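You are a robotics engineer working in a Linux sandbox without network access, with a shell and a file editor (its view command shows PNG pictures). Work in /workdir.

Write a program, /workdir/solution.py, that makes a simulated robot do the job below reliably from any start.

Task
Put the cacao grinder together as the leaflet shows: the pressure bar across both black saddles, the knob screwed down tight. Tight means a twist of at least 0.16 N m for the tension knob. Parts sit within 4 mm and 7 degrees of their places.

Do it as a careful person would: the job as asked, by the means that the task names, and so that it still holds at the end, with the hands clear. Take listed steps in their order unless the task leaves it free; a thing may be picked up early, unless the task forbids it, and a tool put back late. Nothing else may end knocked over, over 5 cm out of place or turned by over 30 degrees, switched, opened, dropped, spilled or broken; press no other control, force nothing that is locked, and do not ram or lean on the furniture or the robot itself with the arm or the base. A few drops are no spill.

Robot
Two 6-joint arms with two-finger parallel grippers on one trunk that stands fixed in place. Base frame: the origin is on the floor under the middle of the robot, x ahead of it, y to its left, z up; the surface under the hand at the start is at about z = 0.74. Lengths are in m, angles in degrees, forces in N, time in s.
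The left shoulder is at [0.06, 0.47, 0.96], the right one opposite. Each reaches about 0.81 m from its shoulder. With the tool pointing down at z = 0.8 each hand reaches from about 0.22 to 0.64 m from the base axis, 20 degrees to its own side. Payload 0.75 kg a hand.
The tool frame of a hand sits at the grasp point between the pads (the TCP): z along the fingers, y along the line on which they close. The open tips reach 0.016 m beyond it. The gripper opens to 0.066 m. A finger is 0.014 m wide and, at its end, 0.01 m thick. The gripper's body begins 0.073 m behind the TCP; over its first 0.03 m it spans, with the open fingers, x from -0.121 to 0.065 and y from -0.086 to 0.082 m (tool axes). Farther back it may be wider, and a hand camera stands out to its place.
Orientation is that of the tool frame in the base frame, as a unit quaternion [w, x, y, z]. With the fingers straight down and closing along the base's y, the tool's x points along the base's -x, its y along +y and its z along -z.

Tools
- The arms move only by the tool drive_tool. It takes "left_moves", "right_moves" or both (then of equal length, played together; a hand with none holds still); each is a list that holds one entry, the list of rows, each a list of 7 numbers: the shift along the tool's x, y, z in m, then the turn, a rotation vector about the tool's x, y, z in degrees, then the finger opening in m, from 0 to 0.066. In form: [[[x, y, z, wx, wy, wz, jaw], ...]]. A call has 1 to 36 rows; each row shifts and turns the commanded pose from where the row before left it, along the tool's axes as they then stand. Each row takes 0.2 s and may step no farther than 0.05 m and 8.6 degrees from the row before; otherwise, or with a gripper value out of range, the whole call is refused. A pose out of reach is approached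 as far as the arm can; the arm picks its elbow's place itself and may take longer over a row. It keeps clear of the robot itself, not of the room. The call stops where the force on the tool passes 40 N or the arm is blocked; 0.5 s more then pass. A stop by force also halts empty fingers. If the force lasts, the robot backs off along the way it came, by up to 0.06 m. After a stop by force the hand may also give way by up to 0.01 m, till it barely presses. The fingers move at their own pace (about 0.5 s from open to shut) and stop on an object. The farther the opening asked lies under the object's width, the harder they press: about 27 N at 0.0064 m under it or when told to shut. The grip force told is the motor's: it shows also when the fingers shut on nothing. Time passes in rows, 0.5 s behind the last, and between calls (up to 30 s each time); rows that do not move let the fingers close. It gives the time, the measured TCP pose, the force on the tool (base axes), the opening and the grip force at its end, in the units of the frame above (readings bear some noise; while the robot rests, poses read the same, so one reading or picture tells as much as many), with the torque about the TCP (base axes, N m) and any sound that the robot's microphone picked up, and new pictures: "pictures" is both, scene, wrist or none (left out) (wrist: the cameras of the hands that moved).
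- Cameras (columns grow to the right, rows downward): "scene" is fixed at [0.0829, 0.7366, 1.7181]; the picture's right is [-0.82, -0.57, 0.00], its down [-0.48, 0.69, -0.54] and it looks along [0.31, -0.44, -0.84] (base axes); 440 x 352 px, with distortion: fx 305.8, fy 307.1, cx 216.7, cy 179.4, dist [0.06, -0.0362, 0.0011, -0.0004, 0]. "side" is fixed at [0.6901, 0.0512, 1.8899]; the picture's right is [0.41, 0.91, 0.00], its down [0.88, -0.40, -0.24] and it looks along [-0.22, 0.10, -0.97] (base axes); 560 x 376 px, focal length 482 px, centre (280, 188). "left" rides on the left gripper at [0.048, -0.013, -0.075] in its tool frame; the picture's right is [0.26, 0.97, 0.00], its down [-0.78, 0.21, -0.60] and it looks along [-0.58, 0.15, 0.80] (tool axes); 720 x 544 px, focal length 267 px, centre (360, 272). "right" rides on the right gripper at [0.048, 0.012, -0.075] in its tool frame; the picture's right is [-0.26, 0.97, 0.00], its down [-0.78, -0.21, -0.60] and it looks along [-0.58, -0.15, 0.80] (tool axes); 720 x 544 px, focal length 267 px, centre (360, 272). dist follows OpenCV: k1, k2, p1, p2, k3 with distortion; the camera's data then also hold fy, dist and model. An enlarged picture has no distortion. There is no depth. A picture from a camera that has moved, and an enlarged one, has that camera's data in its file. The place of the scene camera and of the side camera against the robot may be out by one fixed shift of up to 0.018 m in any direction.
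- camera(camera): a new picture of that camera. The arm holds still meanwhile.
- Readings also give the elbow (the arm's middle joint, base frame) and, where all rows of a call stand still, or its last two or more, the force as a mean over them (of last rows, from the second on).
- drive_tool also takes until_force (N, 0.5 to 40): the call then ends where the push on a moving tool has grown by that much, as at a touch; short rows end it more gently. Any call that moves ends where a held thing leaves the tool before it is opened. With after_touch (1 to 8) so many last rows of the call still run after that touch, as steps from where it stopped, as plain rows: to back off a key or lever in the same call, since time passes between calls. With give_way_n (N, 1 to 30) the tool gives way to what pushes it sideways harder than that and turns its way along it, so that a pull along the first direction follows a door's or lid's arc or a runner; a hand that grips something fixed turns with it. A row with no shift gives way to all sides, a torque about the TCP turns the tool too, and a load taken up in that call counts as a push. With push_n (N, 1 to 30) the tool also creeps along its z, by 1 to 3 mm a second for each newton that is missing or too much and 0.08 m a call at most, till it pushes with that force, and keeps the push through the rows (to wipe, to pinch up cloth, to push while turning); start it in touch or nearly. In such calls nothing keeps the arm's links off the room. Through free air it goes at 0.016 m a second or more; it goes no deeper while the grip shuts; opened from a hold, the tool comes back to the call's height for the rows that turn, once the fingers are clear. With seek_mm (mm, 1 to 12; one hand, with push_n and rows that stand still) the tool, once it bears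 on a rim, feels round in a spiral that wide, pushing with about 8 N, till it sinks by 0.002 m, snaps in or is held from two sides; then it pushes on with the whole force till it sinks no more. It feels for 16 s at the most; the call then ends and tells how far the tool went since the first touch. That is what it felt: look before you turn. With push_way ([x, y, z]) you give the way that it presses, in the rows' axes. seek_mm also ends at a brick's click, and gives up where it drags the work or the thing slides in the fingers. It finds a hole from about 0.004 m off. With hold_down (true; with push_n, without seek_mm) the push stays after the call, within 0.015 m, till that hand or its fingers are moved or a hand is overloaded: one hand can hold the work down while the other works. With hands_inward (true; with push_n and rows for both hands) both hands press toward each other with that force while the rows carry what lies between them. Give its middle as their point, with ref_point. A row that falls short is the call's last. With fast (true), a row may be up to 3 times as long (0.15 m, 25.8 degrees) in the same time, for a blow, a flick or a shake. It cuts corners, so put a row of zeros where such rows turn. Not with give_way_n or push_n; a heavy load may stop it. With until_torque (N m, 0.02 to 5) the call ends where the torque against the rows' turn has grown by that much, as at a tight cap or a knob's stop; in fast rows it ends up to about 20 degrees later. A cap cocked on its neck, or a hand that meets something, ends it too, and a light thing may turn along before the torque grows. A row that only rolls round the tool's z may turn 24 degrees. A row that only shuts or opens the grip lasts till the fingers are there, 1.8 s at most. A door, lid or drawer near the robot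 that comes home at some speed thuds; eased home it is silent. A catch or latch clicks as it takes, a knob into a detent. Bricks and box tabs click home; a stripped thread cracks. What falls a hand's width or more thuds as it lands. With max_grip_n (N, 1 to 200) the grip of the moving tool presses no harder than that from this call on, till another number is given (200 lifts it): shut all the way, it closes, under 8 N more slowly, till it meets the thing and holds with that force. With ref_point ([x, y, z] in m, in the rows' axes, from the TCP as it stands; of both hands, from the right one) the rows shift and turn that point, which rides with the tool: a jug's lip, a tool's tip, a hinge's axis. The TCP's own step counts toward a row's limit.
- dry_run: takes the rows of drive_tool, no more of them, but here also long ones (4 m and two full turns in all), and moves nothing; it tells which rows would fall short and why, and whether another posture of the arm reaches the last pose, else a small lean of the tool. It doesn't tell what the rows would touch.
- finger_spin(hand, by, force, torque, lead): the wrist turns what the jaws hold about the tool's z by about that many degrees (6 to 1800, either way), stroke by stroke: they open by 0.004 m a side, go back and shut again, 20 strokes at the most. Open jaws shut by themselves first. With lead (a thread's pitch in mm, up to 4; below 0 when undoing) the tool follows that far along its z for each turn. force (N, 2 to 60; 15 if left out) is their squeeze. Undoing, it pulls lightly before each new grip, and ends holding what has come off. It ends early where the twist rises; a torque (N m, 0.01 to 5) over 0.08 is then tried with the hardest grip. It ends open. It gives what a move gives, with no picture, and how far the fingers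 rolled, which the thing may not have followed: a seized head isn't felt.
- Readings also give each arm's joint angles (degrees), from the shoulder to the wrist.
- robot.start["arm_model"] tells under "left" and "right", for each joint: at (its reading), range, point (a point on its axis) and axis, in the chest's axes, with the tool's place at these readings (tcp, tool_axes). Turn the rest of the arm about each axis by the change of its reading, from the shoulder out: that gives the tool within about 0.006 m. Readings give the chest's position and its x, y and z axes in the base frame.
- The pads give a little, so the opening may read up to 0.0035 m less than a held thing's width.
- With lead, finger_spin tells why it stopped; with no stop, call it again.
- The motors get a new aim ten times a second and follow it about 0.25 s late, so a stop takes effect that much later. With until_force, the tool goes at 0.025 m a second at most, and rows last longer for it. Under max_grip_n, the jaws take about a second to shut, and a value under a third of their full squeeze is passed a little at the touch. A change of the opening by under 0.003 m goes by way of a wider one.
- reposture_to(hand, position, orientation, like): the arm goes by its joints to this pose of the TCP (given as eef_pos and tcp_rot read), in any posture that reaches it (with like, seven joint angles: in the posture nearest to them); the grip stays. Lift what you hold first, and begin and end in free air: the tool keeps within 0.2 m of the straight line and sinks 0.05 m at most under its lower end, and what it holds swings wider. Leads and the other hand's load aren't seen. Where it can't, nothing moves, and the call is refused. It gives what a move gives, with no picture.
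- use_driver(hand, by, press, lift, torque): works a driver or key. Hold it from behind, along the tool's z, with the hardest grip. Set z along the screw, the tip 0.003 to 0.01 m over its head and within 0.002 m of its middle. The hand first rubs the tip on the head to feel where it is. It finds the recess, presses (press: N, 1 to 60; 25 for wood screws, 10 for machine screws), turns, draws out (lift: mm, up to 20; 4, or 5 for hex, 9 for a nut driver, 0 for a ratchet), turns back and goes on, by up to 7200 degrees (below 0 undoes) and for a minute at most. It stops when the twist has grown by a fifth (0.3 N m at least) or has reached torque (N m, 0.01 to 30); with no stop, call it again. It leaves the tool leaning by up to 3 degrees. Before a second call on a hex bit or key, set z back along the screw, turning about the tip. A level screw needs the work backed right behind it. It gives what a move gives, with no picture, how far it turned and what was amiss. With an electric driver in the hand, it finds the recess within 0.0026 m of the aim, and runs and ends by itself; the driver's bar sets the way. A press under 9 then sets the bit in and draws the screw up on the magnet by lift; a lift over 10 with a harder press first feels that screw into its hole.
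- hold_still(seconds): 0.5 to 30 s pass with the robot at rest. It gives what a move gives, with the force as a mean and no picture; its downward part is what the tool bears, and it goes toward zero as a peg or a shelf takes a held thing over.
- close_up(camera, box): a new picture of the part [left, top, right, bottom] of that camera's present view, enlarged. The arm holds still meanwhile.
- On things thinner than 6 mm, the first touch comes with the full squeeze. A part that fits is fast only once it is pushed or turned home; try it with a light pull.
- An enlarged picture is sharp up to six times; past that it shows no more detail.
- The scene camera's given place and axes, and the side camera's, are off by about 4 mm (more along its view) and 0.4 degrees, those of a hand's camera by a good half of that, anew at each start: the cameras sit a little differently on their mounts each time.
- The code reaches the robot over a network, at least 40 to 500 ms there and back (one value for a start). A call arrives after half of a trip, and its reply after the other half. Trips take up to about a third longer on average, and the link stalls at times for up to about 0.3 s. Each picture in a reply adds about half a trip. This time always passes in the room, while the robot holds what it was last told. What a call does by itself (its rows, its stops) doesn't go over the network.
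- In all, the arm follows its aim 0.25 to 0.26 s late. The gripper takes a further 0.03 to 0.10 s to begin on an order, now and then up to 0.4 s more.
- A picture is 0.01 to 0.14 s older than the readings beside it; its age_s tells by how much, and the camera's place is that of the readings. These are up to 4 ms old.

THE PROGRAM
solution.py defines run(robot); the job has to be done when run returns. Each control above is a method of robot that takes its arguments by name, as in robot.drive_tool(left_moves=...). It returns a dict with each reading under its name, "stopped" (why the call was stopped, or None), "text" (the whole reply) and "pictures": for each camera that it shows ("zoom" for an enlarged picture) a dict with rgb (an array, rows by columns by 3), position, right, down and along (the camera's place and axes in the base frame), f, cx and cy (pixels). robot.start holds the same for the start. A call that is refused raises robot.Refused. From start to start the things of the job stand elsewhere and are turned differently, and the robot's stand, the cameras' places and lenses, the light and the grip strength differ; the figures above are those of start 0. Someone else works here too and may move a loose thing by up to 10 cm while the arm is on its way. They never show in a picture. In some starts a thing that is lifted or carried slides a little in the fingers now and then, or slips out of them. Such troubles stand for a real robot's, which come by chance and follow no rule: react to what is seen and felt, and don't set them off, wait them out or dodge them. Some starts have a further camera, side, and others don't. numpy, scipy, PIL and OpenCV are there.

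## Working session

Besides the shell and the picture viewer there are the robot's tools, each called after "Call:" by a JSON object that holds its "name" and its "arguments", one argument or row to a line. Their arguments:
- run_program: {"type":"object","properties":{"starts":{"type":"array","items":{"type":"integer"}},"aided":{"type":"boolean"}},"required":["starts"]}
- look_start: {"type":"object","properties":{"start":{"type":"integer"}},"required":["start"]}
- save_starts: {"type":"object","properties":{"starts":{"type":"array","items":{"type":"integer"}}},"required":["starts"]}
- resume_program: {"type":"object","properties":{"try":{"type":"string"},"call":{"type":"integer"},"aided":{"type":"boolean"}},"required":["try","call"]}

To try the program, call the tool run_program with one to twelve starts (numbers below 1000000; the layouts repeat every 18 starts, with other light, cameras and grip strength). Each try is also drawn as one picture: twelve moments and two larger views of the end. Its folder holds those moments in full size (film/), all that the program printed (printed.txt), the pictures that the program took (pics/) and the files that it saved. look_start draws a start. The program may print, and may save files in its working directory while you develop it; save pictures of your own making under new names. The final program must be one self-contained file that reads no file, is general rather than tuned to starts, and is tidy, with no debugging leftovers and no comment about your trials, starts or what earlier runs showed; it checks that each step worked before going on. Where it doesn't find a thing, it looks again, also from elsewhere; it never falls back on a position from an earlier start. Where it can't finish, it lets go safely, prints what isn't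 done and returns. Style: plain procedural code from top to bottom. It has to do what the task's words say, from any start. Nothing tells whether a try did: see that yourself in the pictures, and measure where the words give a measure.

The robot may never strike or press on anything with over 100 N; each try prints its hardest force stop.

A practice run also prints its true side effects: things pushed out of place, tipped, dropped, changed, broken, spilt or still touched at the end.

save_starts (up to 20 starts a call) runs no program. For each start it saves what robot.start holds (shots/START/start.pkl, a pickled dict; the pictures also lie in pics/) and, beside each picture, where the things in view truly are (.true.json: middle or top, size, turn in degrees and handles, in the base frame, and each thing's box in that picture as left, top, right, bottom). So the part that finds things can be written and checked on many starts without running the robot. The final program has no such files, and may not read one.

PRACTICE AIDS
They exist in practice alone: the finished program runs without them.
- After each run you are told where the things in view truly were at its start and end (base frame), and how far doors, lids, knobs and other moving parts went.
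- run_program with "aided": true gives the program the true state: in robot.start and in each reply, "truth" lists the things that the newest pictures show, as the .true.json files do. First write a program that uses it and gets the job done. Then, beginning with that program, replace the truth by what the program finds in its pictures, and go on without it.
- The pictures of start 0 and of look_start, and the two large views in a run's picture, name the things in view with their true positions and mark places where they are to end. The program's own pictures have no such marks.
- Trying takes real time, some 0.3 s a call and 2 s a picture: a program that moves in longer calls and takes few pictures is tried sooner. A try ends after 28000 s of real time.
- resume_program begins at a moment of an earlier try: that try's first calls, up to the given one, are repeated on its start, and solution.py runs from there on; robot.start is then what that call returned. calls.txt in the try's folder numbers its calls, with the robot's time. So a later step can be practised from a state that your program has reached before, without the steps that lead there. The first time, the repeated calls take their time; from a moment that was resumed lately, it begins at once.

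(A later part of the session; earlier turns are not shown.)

```bash
cd /workdir; cat src/p3_fit.py src/p4_arm.py
```

```text
# ---------------------------------------------------------------- fitting shapes to pictures
# A view holds a picture and its camera's pose. A scene is a list of (shape, pose).

def make_view(picture, pose=None):
    if pose is None:
        pose = frame(np.stack([picture["right"], picture["down"], picture["along"]], 1), picture["position"])
        pose[:3, :3] = Rotation.from_matrix(pose[:3, :3]).as_matrix()
    return {"rgb": picture["rgb"], "pose": pose, "f": picture["f"], "blurred": {},
            "centre": np.array([picture["cx"], picture["cy"]]) - 0.5}


def project(view, points):
    local = carry(inv(view["pose"]), points)
    return local[..., :2] / np.maximum(local[..., 2:], 1e-3) * view["f"] + view["centre"]


def pixel_rays(view, pixels):
    flat = (np.asarray(pixels, float) - view["centre"]) / view["f"]
    return np.concatenate([flat, np.ones(flat.shape[:-1] + (1,))], -1) @ view["pose"][:3, :3].T


def in_picture(view, pixels, margin=3):
    height, width = view["rgb"].shape[:2]
    return ((pixels >= margin) & (pixels < [width - margin, height - margin])).all(-1)


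def blurred(view, sigma):
    """The logarithm of the picture, so that an edge counts the same in light and shade."""
    if sigma not in view["blurred"]:
        view["blurred"][sigma] = cv2.GaussianBlur(np.log(view["rgb"].astype(np.float32) + 14), (0, 0), sigma)
    return view["blurred"][sigma]


def sample(image, pixels):
    pixels = pixels.astype(np.float32)
    return cv2.remap(image, pixels[..., 0], pixels[..., 1], cv2.INTER_LINEAR, borderMode=cv2.BORDER_REPLICATE)


def in_the_way(scene, eye, points):
    """The placed shapes that come near enough to the lines of sight to hide some of the points."""
    if not len(scene) or not len(points):
        return []
    target = (points.min(0) + points.max(0)) / 2 - eye
    middles = np.array([T[:3, :3] @ shape["middle"] + T[:3, 3] for shape, T in scene]) - eye
    along = np.clip(middles @ target / (target @ target), 0, 1)
    room = norm(middles - along[:, None] * target, axis=1) - norm(np.ptp(points, axis=0)) / 2
    return [(shape, T) for (shape, T), free in zip(scene, room) if free < shape["reach"]]


def seen_edges(view, scene, blockers=(), most=400):
    """The scene's edge samples that the view shows: points, tangents, outward ways, and which are outlines."""
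    eye, rows = view["pose"][:3, 3], []
    for shape, T in scene:
        edges = shape["edges"]
        sight = unit(carry(inv(T), eye) - edges[:, :3])
        front1, front2 = (sight * edges[:, 6:9]).sum(1) > 0, (sight * edges[:, 9:12]).sum(1) > 0
        keep = (front1 != front2) | (front1 & front2 & (edges[:, 13] == 0))
        keep &= in_picture(view, project(view, carry(T, edges[:, :3])), 5)
        edges, sight, outline = edges[keep], sight[keep], (front1 != front2)[keep]
        n1, n2, bevel = edges[:, 6:9], edges[:, 9:12], edges[:, 12:13]
        across = np.cross(edges[:, 3:6], sight)
        weight = norm(across, axis=1) * edges[:, 14]
        across = unit(across) * np.sign((across * (n1 + n2)).sum(1))[:, None]
        outward = np.where(outline[:, None], across, unit(n1 + n2))
        points = edges[:, :3] + bevel * (outward - (n1 + n2) / (1 + (n1 * n2).sum(1))[:, None])
        rows.append(np.column_stack([carry(T, points), edges[:, 3:6] @ T[:3, :3].T, outward @ T[:3, :3].T, outline,
                                     weight / norm(carry(T, points) - eye, axis=1) * shape.get("weight", 1),
                                     carry(T, edges[:, :3] + 0.3 * MM * unit(n1 + n2))]))
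    rows = np.vstack(rows)
    for limit, things in ((3 * most, list(scene) + list(blockers)), (most, ())):
        if len(rows) > limit:
            total = np.cumsum(rows[:, 10])
            rows = rows[np.unique(np.searchsorted(total, (np.arange(limit) + 0.5) / limit * total[-1]))]
            rows[:, 10] = 1
        for shape, T in in_the_way(things, eye, rows[:, 11:]):
            rows = rows[first_hit(shape, T, eye, rows[:, 11:] - eye) > 1]
    return rows[:, :3], rows[:, 3:6], rows[:, 6:9], rows[:, 9] > 0


def image_normals(view, points, tangents):
    pixels = project(view, points)
    along = unit(project(view, points + 1e-4 * tangents) - pixels)
    return pixels, np.stack([-along[:, 1], along[:, 0]], 1)


def find_edges(view, pixels, normals, reach):
    """The three clearest edges within reach pixels of each point along its normal: offsets and strengths.

    An edge counts only if one of its sides is smooth, which rules out the speckles of stone."""
    stride = 1 if reach < 12 else 2 if reach < 30 else 4
    image = blurred(view, 0.8 * stride)
    steps = np.arange(-int(reach / stride) - 9, int(reach / stride) + 10) * stride
    line = pixels[:, None] + steps[:, None] * normals[:, None]
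    along = np.stack([normals[:, 1], -normals[:, 0]], 1)[:, None] * (1.5 + stride)
    strips = np.stack([sample(image, line + k * along) for k in (-1, 0, 1)])
    slopes = strips[:, :, 2:] - strips[:, :, :-2]
    mean = slopes.mean(0)
    strength = np.sqrt((mean ** 2).mean(2)) - 0.7 * np.sqrt(((slopes - mean) ** 2).mean((0, 3)))
    unrest = cv2.blur(np.sqrt((slopes ** 2).mean((0, 3))), (5, 1))
    left, mid, right = strength[:, 7:-9], strength[:, 8:-8], strength[:, 9:-7]
    peak = np.maximum(mid - 0.9 * np.minimum(unrest[:, 2:-14], unrest[:, 14:-2]), 0)
    peak *= (mid >= left) & (mid > right) & in_picture(view, line[:, 9:-9], 1)
    offsets = steps[9:-9] + stride * np.clip(0.5 * (left - right) / np.minimum(left - 2 * mid + right, -1e-9), -1, 1)
    best = np.argsort(-peak, 1)[:, :3]
    peak = np.take_along_axis(peak, best, 1)
    return np.take_along_axis(offsets, best, 1), peak ** 2 / (peak ** 2 + 0.055 ** 2)


def nudge(step, pivot):
    """The motion for a small step (shift, then rotation vector in radians) about the pivot."""
    R = rot(*np.degrees(step[3:]))
    return frame(R, pivot + step[:3] - R @ pivot)


def spread(shifts, turns, axes=np.eye(3)):
    """The information matrix of a pose that is known to so many mm and degrees along the given axes."""
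    info = np.zeros((6, 6))
    info[:3, :3] = axes @ np.diag(np.broadcast_to(np.array(shifts) * MM, 3) ** -2.0) @ axes.T
    info[3:, 3:] = axes @ np.diag(np.broadcast_to(np.radians(turns), 3) ** -2.0) @ axes.T
    return info


def edge_slopes(view, points, normals, pivot):
    """How each point moves along its image normal with a small step of the scene about the pivot."""
    R, eye = view["pose"][:3, :3], view["pose"][:3, 3]
    local = (points - eye) @ R
    pull = np.column_stack([normals, -(normals * local[:, :2]).sum(1) / local[:, 2]]) * (view["f"] / local[:, 2:]) @ R.T
    return np.hstack([pull, np.cross(points - pivot, pull)])


def fit(views, scene, prior, reach, blockers=(), start=None, pivot=None, most=400):
    """Moves the scene as one body until its edges lie on the pictures' edges.

    reach is how far off (m) an edge may be at first. Gives the motion, the share of edges found and the
    information matrix of the result about the pivot."""
    motion = np.eye(4) if start is None else start
    pivot = carry(scene[0][1], scene[0][0]["middle"]) if pivot is None else pivot
    pixel = min(norm(pivot - view["pose"][:3, 3]) / view["f"] for view in views)
    reach, share, info = max(reach / pixel, 4.0), 0.0, prior
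    while True:
        found = []
        for view in views:
            placed = [(shape, motion @ T) for shape, T in scene]
            points, tangents, _, _ = seen_edges(view, placed, list(blockers) + view.get("blockers", []), most)
            if len(points) >= 8:
                pixels, normals = image_normals(view, points, tangents)
                offsets, strengths = find_edges(view, pixels, normals, reach)
                targets = (pixels * normals).sum(1)[:, None] + offsets
                found.append((view, carry(inv(motion), points), normals, targets, strengths))
        if not found:
            return motion, 0.0, prior
        for width in np.maximum(reach * np.array([0.5, 0.4, 0.3, 0.22, 0.16]), 0.9):
            centre = carry(motion, pivot)
            info = prior.copy()
            pull = -prior @ np.r_[centre - pivot, np.radians(rotvec(motion))]
            support = []
            for view, points, normals, targets, strengths in found:
                points = carry(motion, points)
                miss = targets - (project(view, points) * normals).sum(1)[:, None]
                weights = strengths * np.exp(-0.5 * (miss / width) ** 2)
                weights *= 0.12 / width ** 2 / (weights.sum(1, keepdims=True) + 0.3)
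                slopes = edge_slopes(view, points, normals, centre)
                info += slopes.T @ (slopes * weights.sum(1, keepdims=True))
                pull += slopes.T @ (weights * miss).sum(1)
                support.append((strengths * np.exp(-0.5 * (miss / max(1.3, 0.25 * MM / pixel)) ** 2)).max(1))
            motion = nudge(np.linalg.solve(info, pull), centre) @ motion
            share = np.concatenate(support).mean()
        if reach <= 4:
            return motion, share, info
        reach = max(reach * 0.42, 4.0)


def edge_maps(view, scale):
    """For eight directions, how clearly the shrunken picture has an edge across that direction."""
    if ("maps", scale) not in view["blurred"]:
        small = cv2.resize(blurred(view, 0.8), None, fx=1 / scale, fy=1 / scale, interpolation=cv2.INTER_AREA)
        gx, gy = cv2.Sobel(small, -1, 1, 0) / 4, cv2.Sobel(small, -1, 0, 1) / 4
        xx, xy, yy = (cv2.GaussianBlur(product.mean(2), (0, 0), 0.8) for product in (gx * gx, gx * gy, gy * gy))
        total, angles = xx + yy, np.arange(8) * np.pi / 4
        maps = [((xx - yy) * np.cos(a) + 2 * xy * np.sin(a)) / (total + 0.08 ** 2) for a in angles]
        maps = np.maximum(np.array(maps, np.float32), 0) ** 2
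        view["blurred"]["maps", scale] = np.pad(maps, ((0, 0), (60, 62), (60, 62)), constant_values=0.1)
    return view["blurred"]["maps", scale]


def slide_search(view, scene, reach, blockers=(), count=1):
    """Slides the scene's edges over the picture by up to reach (m). Gives the best (score, motion) pairs."""
    points, tangents, _, _ = seen_edges(view, scene, list(blockers) + view.get("blockers", []), 250)
    if len(points) < 8:
        return []
    pixels, normals = image_normals(view, points, tangents)
    middle = points.mean(0)
    depth = carry(inv(view["pose"]), middle)[2]
    scale = int(np.clip(np.ptp(pixels, axis=0).max() / 70, 1, 6))
    span = int(min(reach / depth * view["f"] / scale + 1, 60))
    maps = edge_maps(view, scale)[:, 60 - span:, 60 - span:]
    cells = np.round((pixels + 0.5) / scale - 0.5).astype(int)
    ways = np.round(np.arctan2(normals[:, 1], normals[:, 0]) / (np.pi / 8)).astype(int) % 8
    score = np.zeros((2 * span + 1, 2 * span + 1), np.float32)
    for way, (x, y) in zip(ways.tolist(), cells.tolist()):
        score += maps[way, y:y + 2 * span + 1, x:x + 2 * span + 1]
    score /= len(cells)
    ys, xs = np.nonzero(score >= cv2.dilate(score, np.ones((5, 5))))
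    results = []
    for i in np.argsort(-score[ys, xs])[:count]:
        slide = np.array([xs[i] - span, ys[i] - span, 0]) * scale * depth / view["f"]
        results.append((score[ys[i], xs[i]], frame(p=view["pose"][:3, :3] @ slide)))
    return results


# ---------------------------------------------------------------- the arms
# An arm's "errors" are what its readings don't tell: six joint offsets, six gives under gravity, and the shift and
# turn of its foot and of its camera's mount. "eye" is the camera's nominal pose in the tool frame.

SHOULDER = np.array([0.06, 0.47, 0.96])
UPPER_ARM, FOREARM, HAND = np.array([0.05958, 0.0, 0.30005]), 0.3, 0.19977
LOWEST = np.array([-170, -100, 24, -170, 10, -172])
HIGHEST = np.array([170, 67, 172, 170, 119, 172])
FRICTION, FRICTION_GROWTH = np.array([0.25, 0.7, 0.45, 0.25, 0.28, 0.36]), np.array([0, 0.06, 0, 0, 0, 0])
SAG, SCATTER = np.array([0, 0.18, 0.1, 0.5, 0.3, 0]), np.array([0.04, 0.1, 0.12, 0.1, 0.12, 0.1])
LOAD_SAG, SHOULDER_LIFT = np.array([0, 0.16, 0.14, 0.5, 0.25, 0.3]), 10.4
MASS_CENTRES = np.array([(0.02, 0, 0.2, 1), (0.1, 0, 0, 1), (0.25, 0, 0, 1), (0.045, 0, 0, 1), (-0.012, 0, -0.11, 1),
                         (0, 0, 0.02, 1)])
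DOWN = np.diag([-1.0, 1.0, -1.0])
OPEN = 0.066
USUAL_ERRORS = np.r_[np.zeros(6), 0, -0.01, 0.1, 0.3, 0, -0.2, np.zeros(12)]
ERROR_SPREADS = np.r_[1, 1, 1, 3, 2, 2, 0.01, 0.06, 0.1, 0.3, 0.3, 0.3, [5 * MM] * 3, 0.007, 0.007, 0.001,
                      [0.4 * MM] * 3, [0.006] * 3]


def chain(side, q):
    """The frames of the six joints, each turning about its own z, y, y, x, y, x; the tool's frame comes last."""
    steps = (frame(rot(z=-side * q[0]), SHOULDER * [1, side, 1]), turn(y=q[1]), frame(rot(y=q[2] - 90), UPPER_ARM),
             turn(x=-side * q[3]), frame(rot(y=q[4]), (FOREARM, 0, 0)), turn(x=-side * q[5]),
             frame(rot(y=90), (HAND, 0, 0)))
    return list(itertools.accumulate(steps, np.matmul))


def joint_axes(side, frames):
    return np.array([T[:3, k] * (1 if k == 1 else -side) for T, k in zip(frames, (2, 1, 1, 0, 1, 0))])


def jacobian(side, q, point):
    """How the point (m) and the tool's turn (degrees) change with each degree of each joint."""
    frames = chain(side, q)[:6]
    axes = joint_axes(side, frames)
    return np.hstack([np.radians(np.cross(axes, point - np.array(frames)[:, :3, 3])), axes]).T


def gravity_torque(arm, q):
    frames = np.array(chain(arm["side"], q))
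    links, masses = np.array([1, 2, 3, 4, 6, 6]), np.array([0.8, 0.32, 0.41, 0.12, 0.62, arm["load"]])
    centres = np.einsum("mij,mj->mi", frames[links, :3], MASS_CENTRES)
    levers = centres[:, None] - frames[:6, :3, 3]
    axes = joint_axes(arm["side"], frames)
    return -9.81 * masses @ ((axes[:, 0] * levers[..., 1] - axes[:, 1] * levers[..., 0]) * (np.arange(6) <= links[:, None]))


def foot(arm):
    return nudge(arm["errors"][12:18], SHOULDER * [1, arm["side"], 1])


def tool_pose(arm, q=None, torque=None):
    """Where the tool truly is at these readings."""
    q = arm["q"] if q is None else q
    torque = gravity_torque(arm, q) if torque is None else torque
    return foot(arm) @ chain(arm["side"], q + arm["errors"][:6] + arm["errors"][6:12] * torque)[-1]


def camera_mount(arm):
    return arm["eye"] @ nudge(arm["errors"][18:], np.zeros(3))


def solve(side, poses):
    """The true joint angles, elbow up, for each tool pose; not a number where it is out of reach."""
    R = poses[..., :3, :3]
    x, y, z = np.moveaxis(poses[..., :3, 3] - HAND * R[..., 2] - SHOULDER * [1, side, 1], -1, 0)
    heading, out, upper = np.arctan2(y, x), np.hypot(x, y), norm(UPPER_ARM)
    cosine = (upper ** 2 + out ** 2 + z ** 2 - FOREARM ** 2) / (2 * upper * np.hypot(out, z))
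    rise = np.arctan2(z, out) + np.arccos(np.where(np.abs(cosine) < 1, cosine, np.nan))
    dip = -np.arctan2(z - upper * np.sin(rise), out - upper * np.cos(rise))
    along = np.stack([np.cos(heading) * np.cos(dip), np.sin(heading) * np.cos(dip), -np.sin(dip)], -1)
    across = np.stack([-np.sin(heading), np.cos(heading), 0 * heading], -1)
    M = np.stack([along, across, np.cross(along, across)], -2) @ R
    shoulder = np.arctan2(UPPER_ARM[2], UPPER_ARM[0]) - rise
    return np.degrees(np.stack([-side * heading, shoulder, dip + np.pi / 2 - shoulder,
                                -side * np.arctan2(M[..., 1, 2], -M[..., 2, 2]), np.arccos(M[..., 0, 2].clip(-1, 1)),
                                -side * np.arctan2(M[..., 0, 1], -M[..., 0, 0])], -1))


def within_limits(q):
    bracket_at_forearm = (np.abs(q[..., 5]) > 120) & (q[..., 4] > 104)
    return ((q > LOWEST) & (q < HIGHEST)).all(-1) & ~bracket_at_forearm


def rough_joints(arm, poses):
    """The readings for each tool pose, leaving out the give."""
    return solve(arm["side"], inv(foot(arm)) @ poses) - arm["errors"][:6]


def joints_for(arm, T):
    """The readings at which the tool truly is at T, or None."""
    q = rough_joints(arm, T)
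    return None if np.isnan(q).any() else q - arm["errors"][6:12] * gravity_torque(arm, q)


def read_pose(arm, reply):
    w, x, y, z = reply[arm["hand"] + "_tcp_rot"]
    return frame(Rotation.from_quat([x, y, z, w]).as_matrix(), reply[arm["hand"] + "_eef_pos"])


def take_readings(arm, reply):
    """Keeps the opening and the joint angles, sharpened by the pose reading."""
    q = np.delete(np.array(reply[arm["hand"] + "_joint angles"], float), 2)
    read, reckoned = read_pose(arm, reply), chain(arm["side"], q)[-1]
    miss = np.r_[read[:3, 3] - reckoned[:3, 3], rotvec(read @ inv(reckoned))]
    weight = np.repeat([1 / (0.1 * MM), 1 / 0.04], 3)
    slopes = np.vstack([jacobian(arm["side"], q, read[:3, 3]) * weight[:, None], np.eye(6) / 0.035])
    arm["q"] = q + np.linalg.lstsq(slopes, np.r_[miss * weight, np.zeros(6)], rcond=None)[0]
    arm["opening"] = reply[arm["hand"] + "_gripper_width"]


def make_arm(robot, hand):
    arm = {"robot": robot, "hand": hand, "side": 1 if hand == "left" else -1, "errors": USUAL_ERRORS, "load": 0.0,
           "jaw": OPEN, "held": None, "way": np.zeros(6), "habit": np.zeros((3, 6)),
           "lens": make_view(robot.start["pictures"][hand])}
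    take_readings(arm, robot.start)
    arm["eye"] = inv(read_pose(arm, robot.start)) @ arm["lens"]["pose"]
    arm["aim"], arm["command"] = arm["q"], read_pose(arm, robot.start)
    return arm


def send(arm, aims, pace=1.0, rest=0, **options):
    """Runs the motors' aim through these joint angles. Tells whether it got through without a stop."""
    poses, last = [], arm["aim"]
    for aim in aims:
        count = 1
        while True:
            steps = [chain(arm["side"], q)[-1] for q in np.linspace(last, aim, count + 1)]
            longest = max(max(np.array(gap(a, b)) / [0.045, 8.0]) for a, b in zip(steps, steps[1:])) / pace
            if longest <= 1:
                break
            count = max(count + 1, int(count * longest))
        poses, last = poses + steps[1:], aim
    poses += [poses[-1] if poses else arm["command"]] * rest
    moves = [inv(a) @ b for a, b in zip([arm["command"]] + poses, poses)]
    rows = [[float(x) for x in (*move[:3, 3], *rotvec(move), arm["jaw"])] for move in moves]
    arm["aim"], arm["command"] = last, poses[-1]
    for first in range(0, len(rows), 36):
        arm["reply"] = arm["robot"].drive_tool(**{arm["hand"] + "_moves": [rows[first:first + 36]]}, **options)
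        take_readings(arm, arm["reply"])
        if arm["reply"]["stopped"]:
            arm["stop"] = arm["reply"]["stopped"]
            sync(arm, arm["q"])
            return False
    return True


def sync(arm, q):
    """Goes to these joint angles by an absolute order, after which the robot's commanded pose is known exactly."""
    T = chain(arm["side"], q + lead(arm, q, 0))[-1]
    x, y, z, w = Rotation.from_matrix(T[:3, :3]).as_quat().tolist()
    try:
        arm["reply"] = arm["robot"].reposture_to(hand=arm["hand"], position=T[:3, 3].tolist(), orientation=[w, x, y, z],
                                                 like=np.insert(q, 2, 0).tolist())
        take_readings(arm, arm["reply"])
        arm["aim"], arm["command"] = q + lead(arm, q, 0), T
    except arm["robot"].Refused:
        arm["aim"], arm["command"] = arm["q"], chain(arm["side"], arm["q"])[-1]
    arm["way"] = np.zeros(6)


def lead(arm, q, way):
    """How far the motors' aim must lie from q for each joint to get there, moving this way (0: at rest)."""
    torque = gravity_torque(arm, q)
    sag = SAG * torque + (LOAD_SAG * (torque - gravity_torque({**arm, "load": 0.0}, q)) if arm["load"] > 0.05 else 0)
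    habit = arm["habit"][1] + np.where(way > 0, way * arm["habit"][2], -way * arm["habit"][0])
    return way * (FRICTION + FRICTION_GROWTH * np.abs(torque)) - sag + habit


def overloaded(arm, q):
    """Whether the shoulder can only hold or lower the arm here, but not raise it."""
    return gravity_torque(arm, q)[1] > SHOULDER_LIFT


def learn(arm, before):
    """Improves the lead by how far the joints that have just moved freely came to rest from their aim."""
    moved = (arm["q"] - before) * arm["way"] > 0.2
    surprise = np.clip(arm["aim"] - arm["q"] - lead(arm, arm["q"], arm["way"]), -0.6, 0.6) * moved
    arm["habit"] = arm["habit"] + surprise * np.array([0.3 * (arm["way"] < 0), [0.3] * 6, 0.3 * (arm["way"] > 0)])


def follow(arm, path, pace=1.0, rest=0, free=True, **options):
    """Moves the joints through these readings, leading each by its friction."""
    aims, before, last = [], arm["q"], arm["q"]
    for q in path:
        arm["way"] = np.where(np.abs(q - last) > 0.05, np.sign(q - last), 0)
        aims.append(q + lead(arm, q, arm["way"]))
        before, last = last, q
    through = send(arm, aims, pace, rest, **options)
    if through and free:
        learn(arm, before)
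    return through


def offset(arm, T, point):
    """The shift of this point of the tool, and the turn, that would take the tool to T."""
    now = tool_pose(arm)
    return np.r_[carry(T, point) - carry(now, point), rotvec(T @ inv(now))]


def correct(arm, miss, point, tolerance):
    """Makes up for the miss in one go, with the joints that do it most surely; the others stay stuck in their friction."""
    slopes = jacobian(arm["side"], arm["q"], carry(tool_pose(arm), point)) / tolerance[:, None]
    best, heavy = (np.inf, np.zeros(6)), overloaded(arm, arm["q"])
    for used in itertools.product((0, 1), repeat=6):
        step = np.linalg.solve((slopes * used).T @ (slopes * used) + np.eye(6), (slopes * used).T @ (miss / tolerance))
        turning_back = np.sign(step) != arm["way"]
        scatter = used * SCATTER * (1 + 0.7 * turning_back)
        cost = norm(miss / tolerance - slopes @ step) ** 2 + norm(slopes * scatter) ** 2
        if any(used) and not (heavy and step[1] < 0) and cost < best[0]:
            best = cost, step
    step = best[1]
    way = np.sign(step.round(6))
    fresh = arm["q"] + step + lead(arm, arm["q"], way * 0.9)
    aim = np.where((way == arm["way"]) & (way != 0), arm["aim"] + step, fresh)
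    arm["way"] = way
    return send(arm, np.linspace(arm["aim"], aim, 3)[1:])


def settle(arm, T, point, within=0.5 * MM, height=1.5 * MM, tries=6, yaw=0.7):
    """Corrects by the readings until this point of the tool is where T puts it. Gives the distance left."""
    tolerance = np.array([within, within, height, 1.0, 1.0, yaw]) * 0.5
    for _ in range(tries):
        if norm(offset(arm, T, point) / tolerance) < 2.2 or not correct(arm, offset(arm, T, point), point, tolerance):
            break
    return norm(offset(arm, T, point)[:2])
```

```bash
cd /workdir; cat src/p7_plan.py
```

```text
# ---------------------------------------------------------------- room for the hand
# The room is a stack of height maps with 1 mm cells, in which everything is grown by each of the clearances.

MAP_CORNER, MAP_SIZE = np.array([0.08, -0.62]), np.array([840, 1680])
CLEARANCES = (20, 12, 8, 5, 3, 2, 1, 0)
CRAMP = dict(zip(CLEARANCES, (0, 0.05, 0.2, 0.6, 1.6, 3.5, 8, np.inf)))
SPARE = 9 * MM


def cells(points):
    return ((points[..., :2] - MAP_CORNER) / MM).astype(np.int32).clip(0, MAP_SIZE - 1)


def top_view(thing):
    """The map's cells around the thing, and its height in each, in tenths of a mm."""
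    if "top" not in thing or thing["top"][0] is not thing["pose"]:
        rims = carry(thing["pose"], thing["shape"]["edges"][:, :3])
        low, high = cells(rims.min(0)), cells(rims.max(0)) + 1
        eye = middle(thing) + 200 * UP
        spots = (np.stack(np.mgrid[low[0]:high[0], low[1]:high[1]], -1) + 0.5) * MM + MAP_CORNER
        rays = np.dstack([spots, 0 * spots[..., 0]]).reshape(-1, 3) - eye
        depth = [first_hit(thing["shape"], thing["pose"], eye, part) for part in np.array_split(rays, len(rays) // 4000 + 1)]
        heights = eye[2] * (1 - np.concatenate(depth).clip(0, 1)).reshape(spots.shape[:2])
        np.maximum.at(heights, tuple((cells(rims) - low).T), rims[:, 2])
        thing["top"] = thing["pose"], np.s_[low[0]:high[0], low[1]:high[1]], np.uint16(heights * 1e4)
    return thing["top"][1:]


def make_room(things, without=()):
    """The room among the things. The robot's stand and what lies well beyond the board count as taken."""
    board = named(things, "board")[0]
    outline = cv2.convexHull(cells(carry(board["pose"], board["shape"]["corners"]))[:, ::-1].copy())
    surface = cv2.fillConvexPoly(np.full(MAP_SIZE, TABLE * 1e4, np.uint16), outline, BOARD_TOP * 1e4)
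    tops = np.zeros(MAP_SIZE, np.uint16)
    for thing in things:
        if thing is not board and not any(thing is other for other in without):
            area, heights = top_view(thing)
            tops[area] = np.maximum(tops[area], heights)
    tops[:cells(np.array([0.2, 0]))[0]] = 8350
    tops[:, outline[..., 0].max() + 190:] = tops[outline[..., 1].max() + 170:] = 20000
    room = []
    for clearance, less in zip(CLEARANCES[-2::-1], CLEARANCES[::-1]):
        kernel = cv2.getStructuringElement(cv2.MORPH_ELLIPSE * (clearance != 2), (2 * (clearance - less) + 1,) * 2)
        tops, surface = cv2.dilate(tops, kernel), cv2.dilate(surface, kernel) if clearance <= 5 else surface
        room.insert(0, np.maximum(tops + 7 * clearance, surface + 12).ravel())
    return room


def clearance(room, points):
    """The clearance in mm of each set of points."""
    result = np.full(len(points), CLEARANCES[0])
    owner, where = np.repeat(np.arange(len(points)), points.shape[1]), cells(points).reshape(-1, 2)
    where, height = where[:, 0] * MAP_SIZE[1] + where[:, 1], points[..., 2].ravel() * 1e4
    for level, less in zip(room, CLEARANCES[1:]):
        hit = np.flatnonzero(height < level[where])
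        owner, where, height = owner[hit], where[hit], height[hit]
        result[owner] = less
    return result


def skin(solids, spacing):
    """Points spread over the edges and faces of the solids."""
    points = []
    for solid in solids:
        rims = solid["edges"][:, :3]
        grid = np.meshgrid(*[np.linspace(a, b, int((b - a) / spacing) + 2) for a, b in zip(rims.min(0), rims.max(0))])
        grid = np.stack(grid, -1).reshape(-1, 3)
        points += [solid["corners"], rims, grid[np.abs(depth_inside(solid, grid) - 0.3 * spacing) < 0.31 * spacing]]
    points = np.vstack(points)
    return np.float32(points[np.unique(np.round(points / spacing), axis=0, return_index=True)[1]])


def hand_skin():
    """Points on the shut hand, and by what share of the opening each moves along y."""
    grown = [hull((solid["corners"] + 4 * MM * np.sign(solid["corners"] - solid["corners"].mean(0))) / MM) for solid in HAND_BODY]
    palm = skin(grown[:2], 6 * MM)
    palm = palm[(palm[:, 2] > -0.072) & (np.abs(palm[:, 1]) < 0.04)]
    parts = [(palm, 0), (skin(grown[:4], 14 * MM), 0), (skin(grown[4:], 24 * MM), 0)]
    for side in (1, -1):
        fine, coarse = skin(finger(side, 0)[:1], 3 * MM), skin(finger(side, 0), 8 * MM)
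        parts += [(points, side / 2) for points in (fine[fine[:, 2] > 0], coarse[coarse[:, 2] <= 0], finger(side, 0)[0]["corners"])]
    return np.float32(np.vstack([points for points, _ in parts])), np.concatenate([[share] * len(points) for points, share in parts])


HAND_POINTS, HAND_SHARES = hand_skin()


@functools.cache
def hand_points(opening, shut=None):
    """Points on the hand at this opening (mm), and on the fingertips at a second one."""
    sets = [HAND_POINTS + np.outer(HAND_SHARES, [0, width * MM, 0]) for width in (opening, shut or opening)]
    return np.float32(np.vstack([sets[0], sets[1][HAND_POINTS[:, 2] > (0 if shut else 1)]]))


@functools.cache
def part_points(name):
    """Points on the part with its holes filled."""
    return skin([{**solid, "hole": None} for solid in SHAPES[name]["solids"]], max(4 * MM, SHAPES[name]["reach"] / 14))


def clearance_at(room, poses, points):
    poses = np.float32(poses)
    return np.concatenate([clearance(room, points @ part[:, :3, :3].transpose(0, 2, 1) + part[:, None, :3, 3])
                           for part in np.array_split(poses, len(poses) * len(points) // 200000 + 1)])


def forearm_clearance(room, arm, poses, q):
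    """The clearance under the forearm, for tool poses and their joint angles."""
    heading, rise = np.radians(-arm["side"] * q[:, 0]), np.arctan2(UPPER_ARM[2], UPPER_ARM[0]) - np.radians(q[:, 1])
    out = np.stack([np.cos(heading), np.sin(heading), 0 * heading], 1)
    elbow = SHOULDER * [1, arm["side"], 1] + norm(UPPER_ARM) * (out * np.cos(rise)[:, None] + np.outer(np.sin(rise), UP))
    line = np.linspace(elbow, poses[:, :3, 3] - HAND * poses[:, :3, 2], 12, axis=1)
    across = np.cross(out, UP)[:, None]
    return clearance(room, np.hstack([line - 0.042 * UP + k * across for k in (-0.026, 0, 0.026)]))


# ---------------------------------------------------------------- choosing grips
# A grip is the tool's pose in the part's frame. It is listed by its point of contact, the axis along which the
# fingers close, the part's width there, the least reach of the tips beyond the contact and a cost.

GRIPS = {
    "drum": [((0, 0, 43), 1, 31.5, 5, 0)],
    "ring": [((0, 0, 4), 1, 32, 1, 0)],
    "cradle": [((0, 0, 52), 0, 45.5, 2.5, 0), ((16, 0, 52), 1, 25.8, 2.5, 1.5), ((-16, 0, 52), 1, 25.8, 2.5, 1.5),
               ((0, 26, 53), 0, 15.8, 2.5, 3), ((0, -26, 53), 0, 15.8, 2.5, 3)],
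    "runner": [((0, 0, 0), 1, 52, 2.5, 0), ((17, 0, 0), 2, 32.6, 2.5, 1.5)],
    "saddle": [((0, 0, 32), 1, 15.8, 1, 0), ((0, 0, 32), 0, 53.2, 1, 0.7)],
    "scraper": [((0, 0, 70), 0, 42, 1, 0), ((0, 0, 70), 1, 13.6, 2.5, 0)],
    "bar": [((0, 0, 5), 1, 22, 1, 0), ((22, 0, 5), 1, 22, 1, 0.6)],
    "seat": [((0, 0, 4), 1, 26, 1, 0)],
    "spring": [((0, 0, 10), 1, 18.4, 1, 0)],
    "knob": [((0, 0, 19), 0, 37, 2.5, 0)],
}
DEPTHS = {1: 1.2, 2.5: 0.5, 5: 0.15, 9: 0}
PAD = np.array([3.4, 0, 16.4]) * MM
RELAY_COST = 5.0
MASSES = {"drum": 0.93, "runner": 0.19, "cradle": 0.1}
LET_GO_ABOVE = {"drum": 4 * MM, "ring": 6 * MM}  # where the shaft's tip would meet the palm


@functools.cache
def symmetries(name):
    period = {"cradle": 180, "saddle": 180, "scraper": 180, "bar": 180, "knob": 72}.get(name, 15)
    turns = [turn(z=yaw) for yaw in range(0, 360, period)]
    flip = nudge(np.r_[0, 0, 0, np.pi, 0, 0], SHAPES[name]["middle"])
    return np.array(turns + [T @ flip for T in turns if name in ("ring", "runner", "bar", "seat", "spring")])


@functools.cache
def grips_of(name):
    """The grips in which the hand touches the part only with its pads: poses, widths and costs."""
    found = {}
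    for point, axis, width, least, cost in GRIPS[name]:
        for sign, angle, depth in itertools.product((1, -1), range(0, 360, 15), DEPTHS):
            R = np.roll(np.eye(3), axis - 1, 0) @ rot(y=angle) @ rot(z=90 - 90 * sign)
            grip = frame(R, np.array(point) * MM - R @ (PAD - depth * MM * UP))
            points = carry(grip, hand_points(width + 2.4))
            if depth >= least and all(depth_inside(solid, points).max() < -1 * MM for solid in SHAPES[name]["solids"]):
                key = min(tuple((np.round(T @ grip, 4) + 0.0).ravel()) for T in symmetries(name))
                found.setdefault(key, (grip, width * MM, cost + DEPTHS[depth]))
    return tuple(np.array(column) for column in zip(*found.values()))


def strain(q):
    """A cost for joint angles near their limits; infinite beyond them."""
    margin = np.minimum(q - LOWEST, HIGHEST - q)
    return np.where(within_limits(q), (np.maximum(1 - np.nan_to_num(margin) / 12, 0) ** 2).sum(-1) * 3, np.inf)


def hold_costs(arms, room, name, poses, lift):
    """For each pose of the part, each arm and each grip: the cost of holding it there and this much higher.

    Also gives which of the part's symmetries has that cost."""
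    grips, widths, _ = grips_of(name)
    turned = symmetries(name)[:, None] @ grips
    best, which = np.full((len(poses), len(arms), len(grips)), np.inf), np.zeros((len(poses), len(arms), len(grips)), int)
    for index, pose in enumerate(poses):
        downward = pose[2, :3] @ turned[..., :3, :3]
        twins, kinds = np.nonzero((downward[..., 2] < -0.3) & (np.abs(downward[..., 1]) < 0.4))
        tools = pose @ turned[twins, kinds]
        joints = [rough_joints(arm, tools) for arm in arms]
        costs = np.array([np.maximum(strain(q), strain(rough_joints(arm, shift(z=lift) @ tools))) for arm, q in zip(arms, joints)])
        costs += 1.5 * (1 + tools[:, 2, 2]) + 6 * tools[:, 2, 1] ** 2
        for width in set(widths):
            own = np.flatnonzero((widths[kinds] == width) & np.isfinite(costs.min(0)))
            if len(own):
                points = hand_points(round((width + SPARE) / MM), round(width / MM))
                costs[:, own] += [CRAMP[free] for free in clearance_at(room, tools[own], points)]
        for k, (arm, q, cost) in enumerate(zip(arms, joints, costs)):
            own = np.flatnonzero(np.isfinite(cost))
            cost[own] += np.where(forearm_clearance(room, arm, tools[own], q[own]) < 20, np.inf, 0)
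            order = own[np.argsort(-cost[own])]
            best[index, k, kinds[order]], which[index, k, kinds[order]] = cost[order], twins[order]
    return best, which


def lift_to_clear(room, name, pose):
    """How far the part must be raised from this pose to be above all that stands around it."""
    lifts = np.arange(0, 0.25, 2 * MM)
    return lifts[np.argmax(clearance_at(room, [shift(z=lift) @ pose for lift in lifts], part_points(name)) >= 3)]


def steady_rests(name):
    """The turns in which the part may be put down on the board."""
    tilts = {"runner": [(0, 90, 0)], "saddle": [(0, 0, 0), (90, 0, 0), (180, 0, 0)], "scraper": [(85.6, 0, 0)],
             "knob": [(0, 0, 0), (180, 0, 0)]}.get(name, [(0, 0, 0)])
    period = {"drum": 1, "ring": 1, "seat": 1, "spring": 1, "knob": 72, "scraper": 360, "saddle": 360}.get(name, 180)
    return [rot(z=yaw) @ rot(*tilt) for tilt in tilts for yaw in range(0, period, 15 if name == "cradle" else 30)
            if yaw < 180 or tilt[0] % 180]


def free_places(room, board, name):
    """Poses, spread over the board, in which the part would stand clear of everything."""
    shape, places = SHAPES[name], []
    spots = np.stack(np.mgrid[-0.41:0.42:0.015, -0.17:0.18:0.015], -1).reshape(-1, 2)
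    spots = carry(board["pose"], np.column_stack([spots, 0 * spots[:, 0]]))
    for R in steady_rests(name):
        poses = np.repeat([resting(shape, R, (0, 0), BOARD_TOP)], len(spots), 0)
        feet = carry(poses[0], shape["corners"])
        feet = feet[feet[:, 2] < BOARD_TOP + 2 * MM]
        poses[:, :2, 3] += spots[:, :2]
        feet = spots[:, None] + feet + 12 * MM * unit(feet * [1, 1, 0])
        poses = poses[(surface_at(board, feet) == BOARD_TOP).all(1)]
        free = clearance_at(room, shift(z=1.5 * MM) @ poses, part_points(name)[::2])
        around = np.float32([(r * np.cos(a), r * np.sin(a), 0) for r in (0.03, 0.05) for a in np.arange(12) * np.pi / 6])
        centres = poses[:, :3, 3] + R @ shape["middle"]
        roomy = free + 0.5 * sum(clearance(room, centres[:, None] + step) for step in around[:, None]) / len(around)
        chosen = []
        for i in np.argsort(-roomy, kind="stable"):
            if free[i] >= 8 and (not chosen or norm(centres[chosen] - centres[i], axis=1).min() > (0.025 if name == "cradle" else 0.055)):
                chosen.append(i)
        places += list(poses[chosen])
    return places


def plan_move(arms, things, thing, goals):
    """The best way to begin bringing the thing to one of the goals, directly or by way of the board."""
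    goals = [shift(z=LET_GO_ABOVE.get(thing["name"], 0)) @ goal for goal in goals]
    if thing["name"] == "drum":
        return plan_drum(arms, things, thing, goals[0])
    name, room = thing["name"], make_room(things, [thing])
    grips, widths, grip_costs = grips_of(name)
    lift = lift_to_clear(room, name, thing["pose"]) + 0.04
    pick, pick_twins = hold_costs(arms, room, name, [thing["pose"]], lift)
    pick = pick[0] + grip_costs
    targets = list(goals)
    costs, twins = hold_costs(arms, room, name, targets, lift_to_clear(room, name, targets[0]) + 0.015)
    onward = np.zeros(len(targets))
    if (pick + costs).min() > RELAY_COST + 2 and np.isfinite(pick.min()):
        places = free_places(room, named(things, "board")[0], name)
        more, more_twins = hold_costs(arms, room, name, places, 0.04)
        targets, costs, twins = targets + places, np.vstack([costs, more]), np.vstack([twins, more_twins])
        onward = np.r_[onward, np.full(len(places), np.inf)]
        for _ in range(3):
            rest = (costs + onward[:, None, None]).min(0) + grip_costs
            onward[len(goals):] = RELAY_COST + (more + rest).min((1, 2), initial=np.inf)
    total = pick + costs + onward[:, None, None]
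    target, k, kind = np.unravel_index(total.argmin(), total.shape)
    return {"cost": total.min(), "arm": arms[k], "thing": thing, "grip": grips[kind], "width": widths[kind],
            "from": thing["pose"] @ symmetries(name)[pick_twins[0, k, kind]], "final": target < len(goals),
            "to": targets[target] @ symmetries(name)[twins[target, k, kind]]}


def heavy_path(arm, start, places, hold):
    """Joint angles that take the drum, turned as at start, through the places, and its last pose; or None.

    The shoulder can't raise the drum far out. There the elbow works alone, and the slanting hand swings round the
    drum's axis to make up for the wrist's arc."""
    arm = {**arm, "load": MASSES["drum"]}
    way = np.sign(np.cross(places[0] - SHOULDER * [1, arm["side"], 1], (start @ inv(hold))[:3, 2])[2]) or 1
    turns = np.array([frame(rot(z=way * yaw) @ start[:3, :3]) for yaw in np.arange(0, 180, 0.5)])
    path, index, shoulder = [], 0, None
    for place in places:
        joints = rough_joints(arm, frame(p=place) @ turns @ inv(hold))
        if path and overloaded(arm, path[-1]):
            index = max(index - 16, 0)
            index += np.argmax(joints[index:, 1] > shoulder - 0.05)
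            if not joints[index, 1] > shoulder - 0.05:
                return None
        if not within_limits(joints[index]):
            return None
        shoulder = joints[index, 1]
        path.append(joints_for(arm, frame(p=place) @ turns[index] @ inv(hold)))
    return path, frame(p=places[-1]) @ turns[index]


def drum_places(room, start, goal):
    """The drum's way straight up from start and across, till it hangs above the goal."""
    top = goal[:3, 3] + (lift_to_clear(room, "drum", goal) + 0.012) * UP
    corner = np.r_[start[:2, 3], top[2]]
    return np.vstack([np.linspace(start[:3, 3], corner, 22), np.linspace(corner, top, 14)[1:]])


def plan_drum(arms, things, drum, goal):
    """The grip in which the drum is easiest to carry to the goal."""
    room, best = make_room(things, [drum]), {"cost": np.inf, "thing": drum}
    places = drum_places(room, drum["pose"], goal)
    places = np.vstack([places, np.linspace(places[-1], goal[:3, 3], 14)[1:]])
    for arm, (grip, width, cost), twin in itertools.product(arms, zip(*grips_of("drum")), symmetries("drum")):
        start = drum["pose"] @ twin
        if 20 < np.degrees(np.arccos(-grip[2, 2])) < 50 and within_limits(rough_joints(arm, start @ grip)):
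            path, end = heavy_path(arm, start, places, inv(grip)) or (None, None)
            if path:
                steps = np.abs(np.diff(path, axis=0))
                cost += strain(np.array(path)).max() + 3 * (1 + grip[2, 2]) + steps[:, 3:].sum() / 200 + steps.max() / 10
                if cost < best["cost"]:
                    cost += CRAMP[clearance_at(room, [tool_pose(arm, q) for q in path], hand_points(41)).min()]
                if cost < best["cost"]:
                    best = {"cost": cost, "arm": arm, "thing": drum, "grip": grip, "width": width, "from": start,
                            "final": True, "to": end}
    return best


def seats(name, things):
    """The poses in the grinder at which a part of this kind is still missing, and the thing that they ride on."""
    base = named(things, "base")[0]
    done = [thing for thing in things if thing.get("seated")]
    if name in ("runner", "saddle", "scraper"):
        carrier = named(done, "cradle")[0]
        spot = {"runner": shift(50.6 * MM, 0, 21.2 * MM) @ turn(y=90), "saddle": shift(50.6 * MM, 0, 25.2 * MM),
                "scraper": shift(0, 62.7 * MM, -3.2 * MM) @ turn(z=90)}[name]
        poses = [carrier["pose"] @ turn(z=yaw) @ spot for yaw in (0, 180)]
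        return [T for T in poses if all(gap(T, other["pose"])[0] > 0.05 for other in named(done, name))], carrier
    height = {"drum": 74, "ring": 124, "cradle": 91, "bar": 154, "seat": 164 + 28 * len(named(done, "seat")),
              "spring": 172, "knob": 204}[name]
    return [base["pose"] @ shift(z=height * MM) @ turn(z=yaw) for yaw in range(0, 72 if name == "knob" else 1, 18)], base


STEPS = ("drum", "ring", "cradle", "runner", "runner", "saddle", "saddle", "scraper", "scraper", "bar", "seat", "spring",
         "seat", "knob")
```

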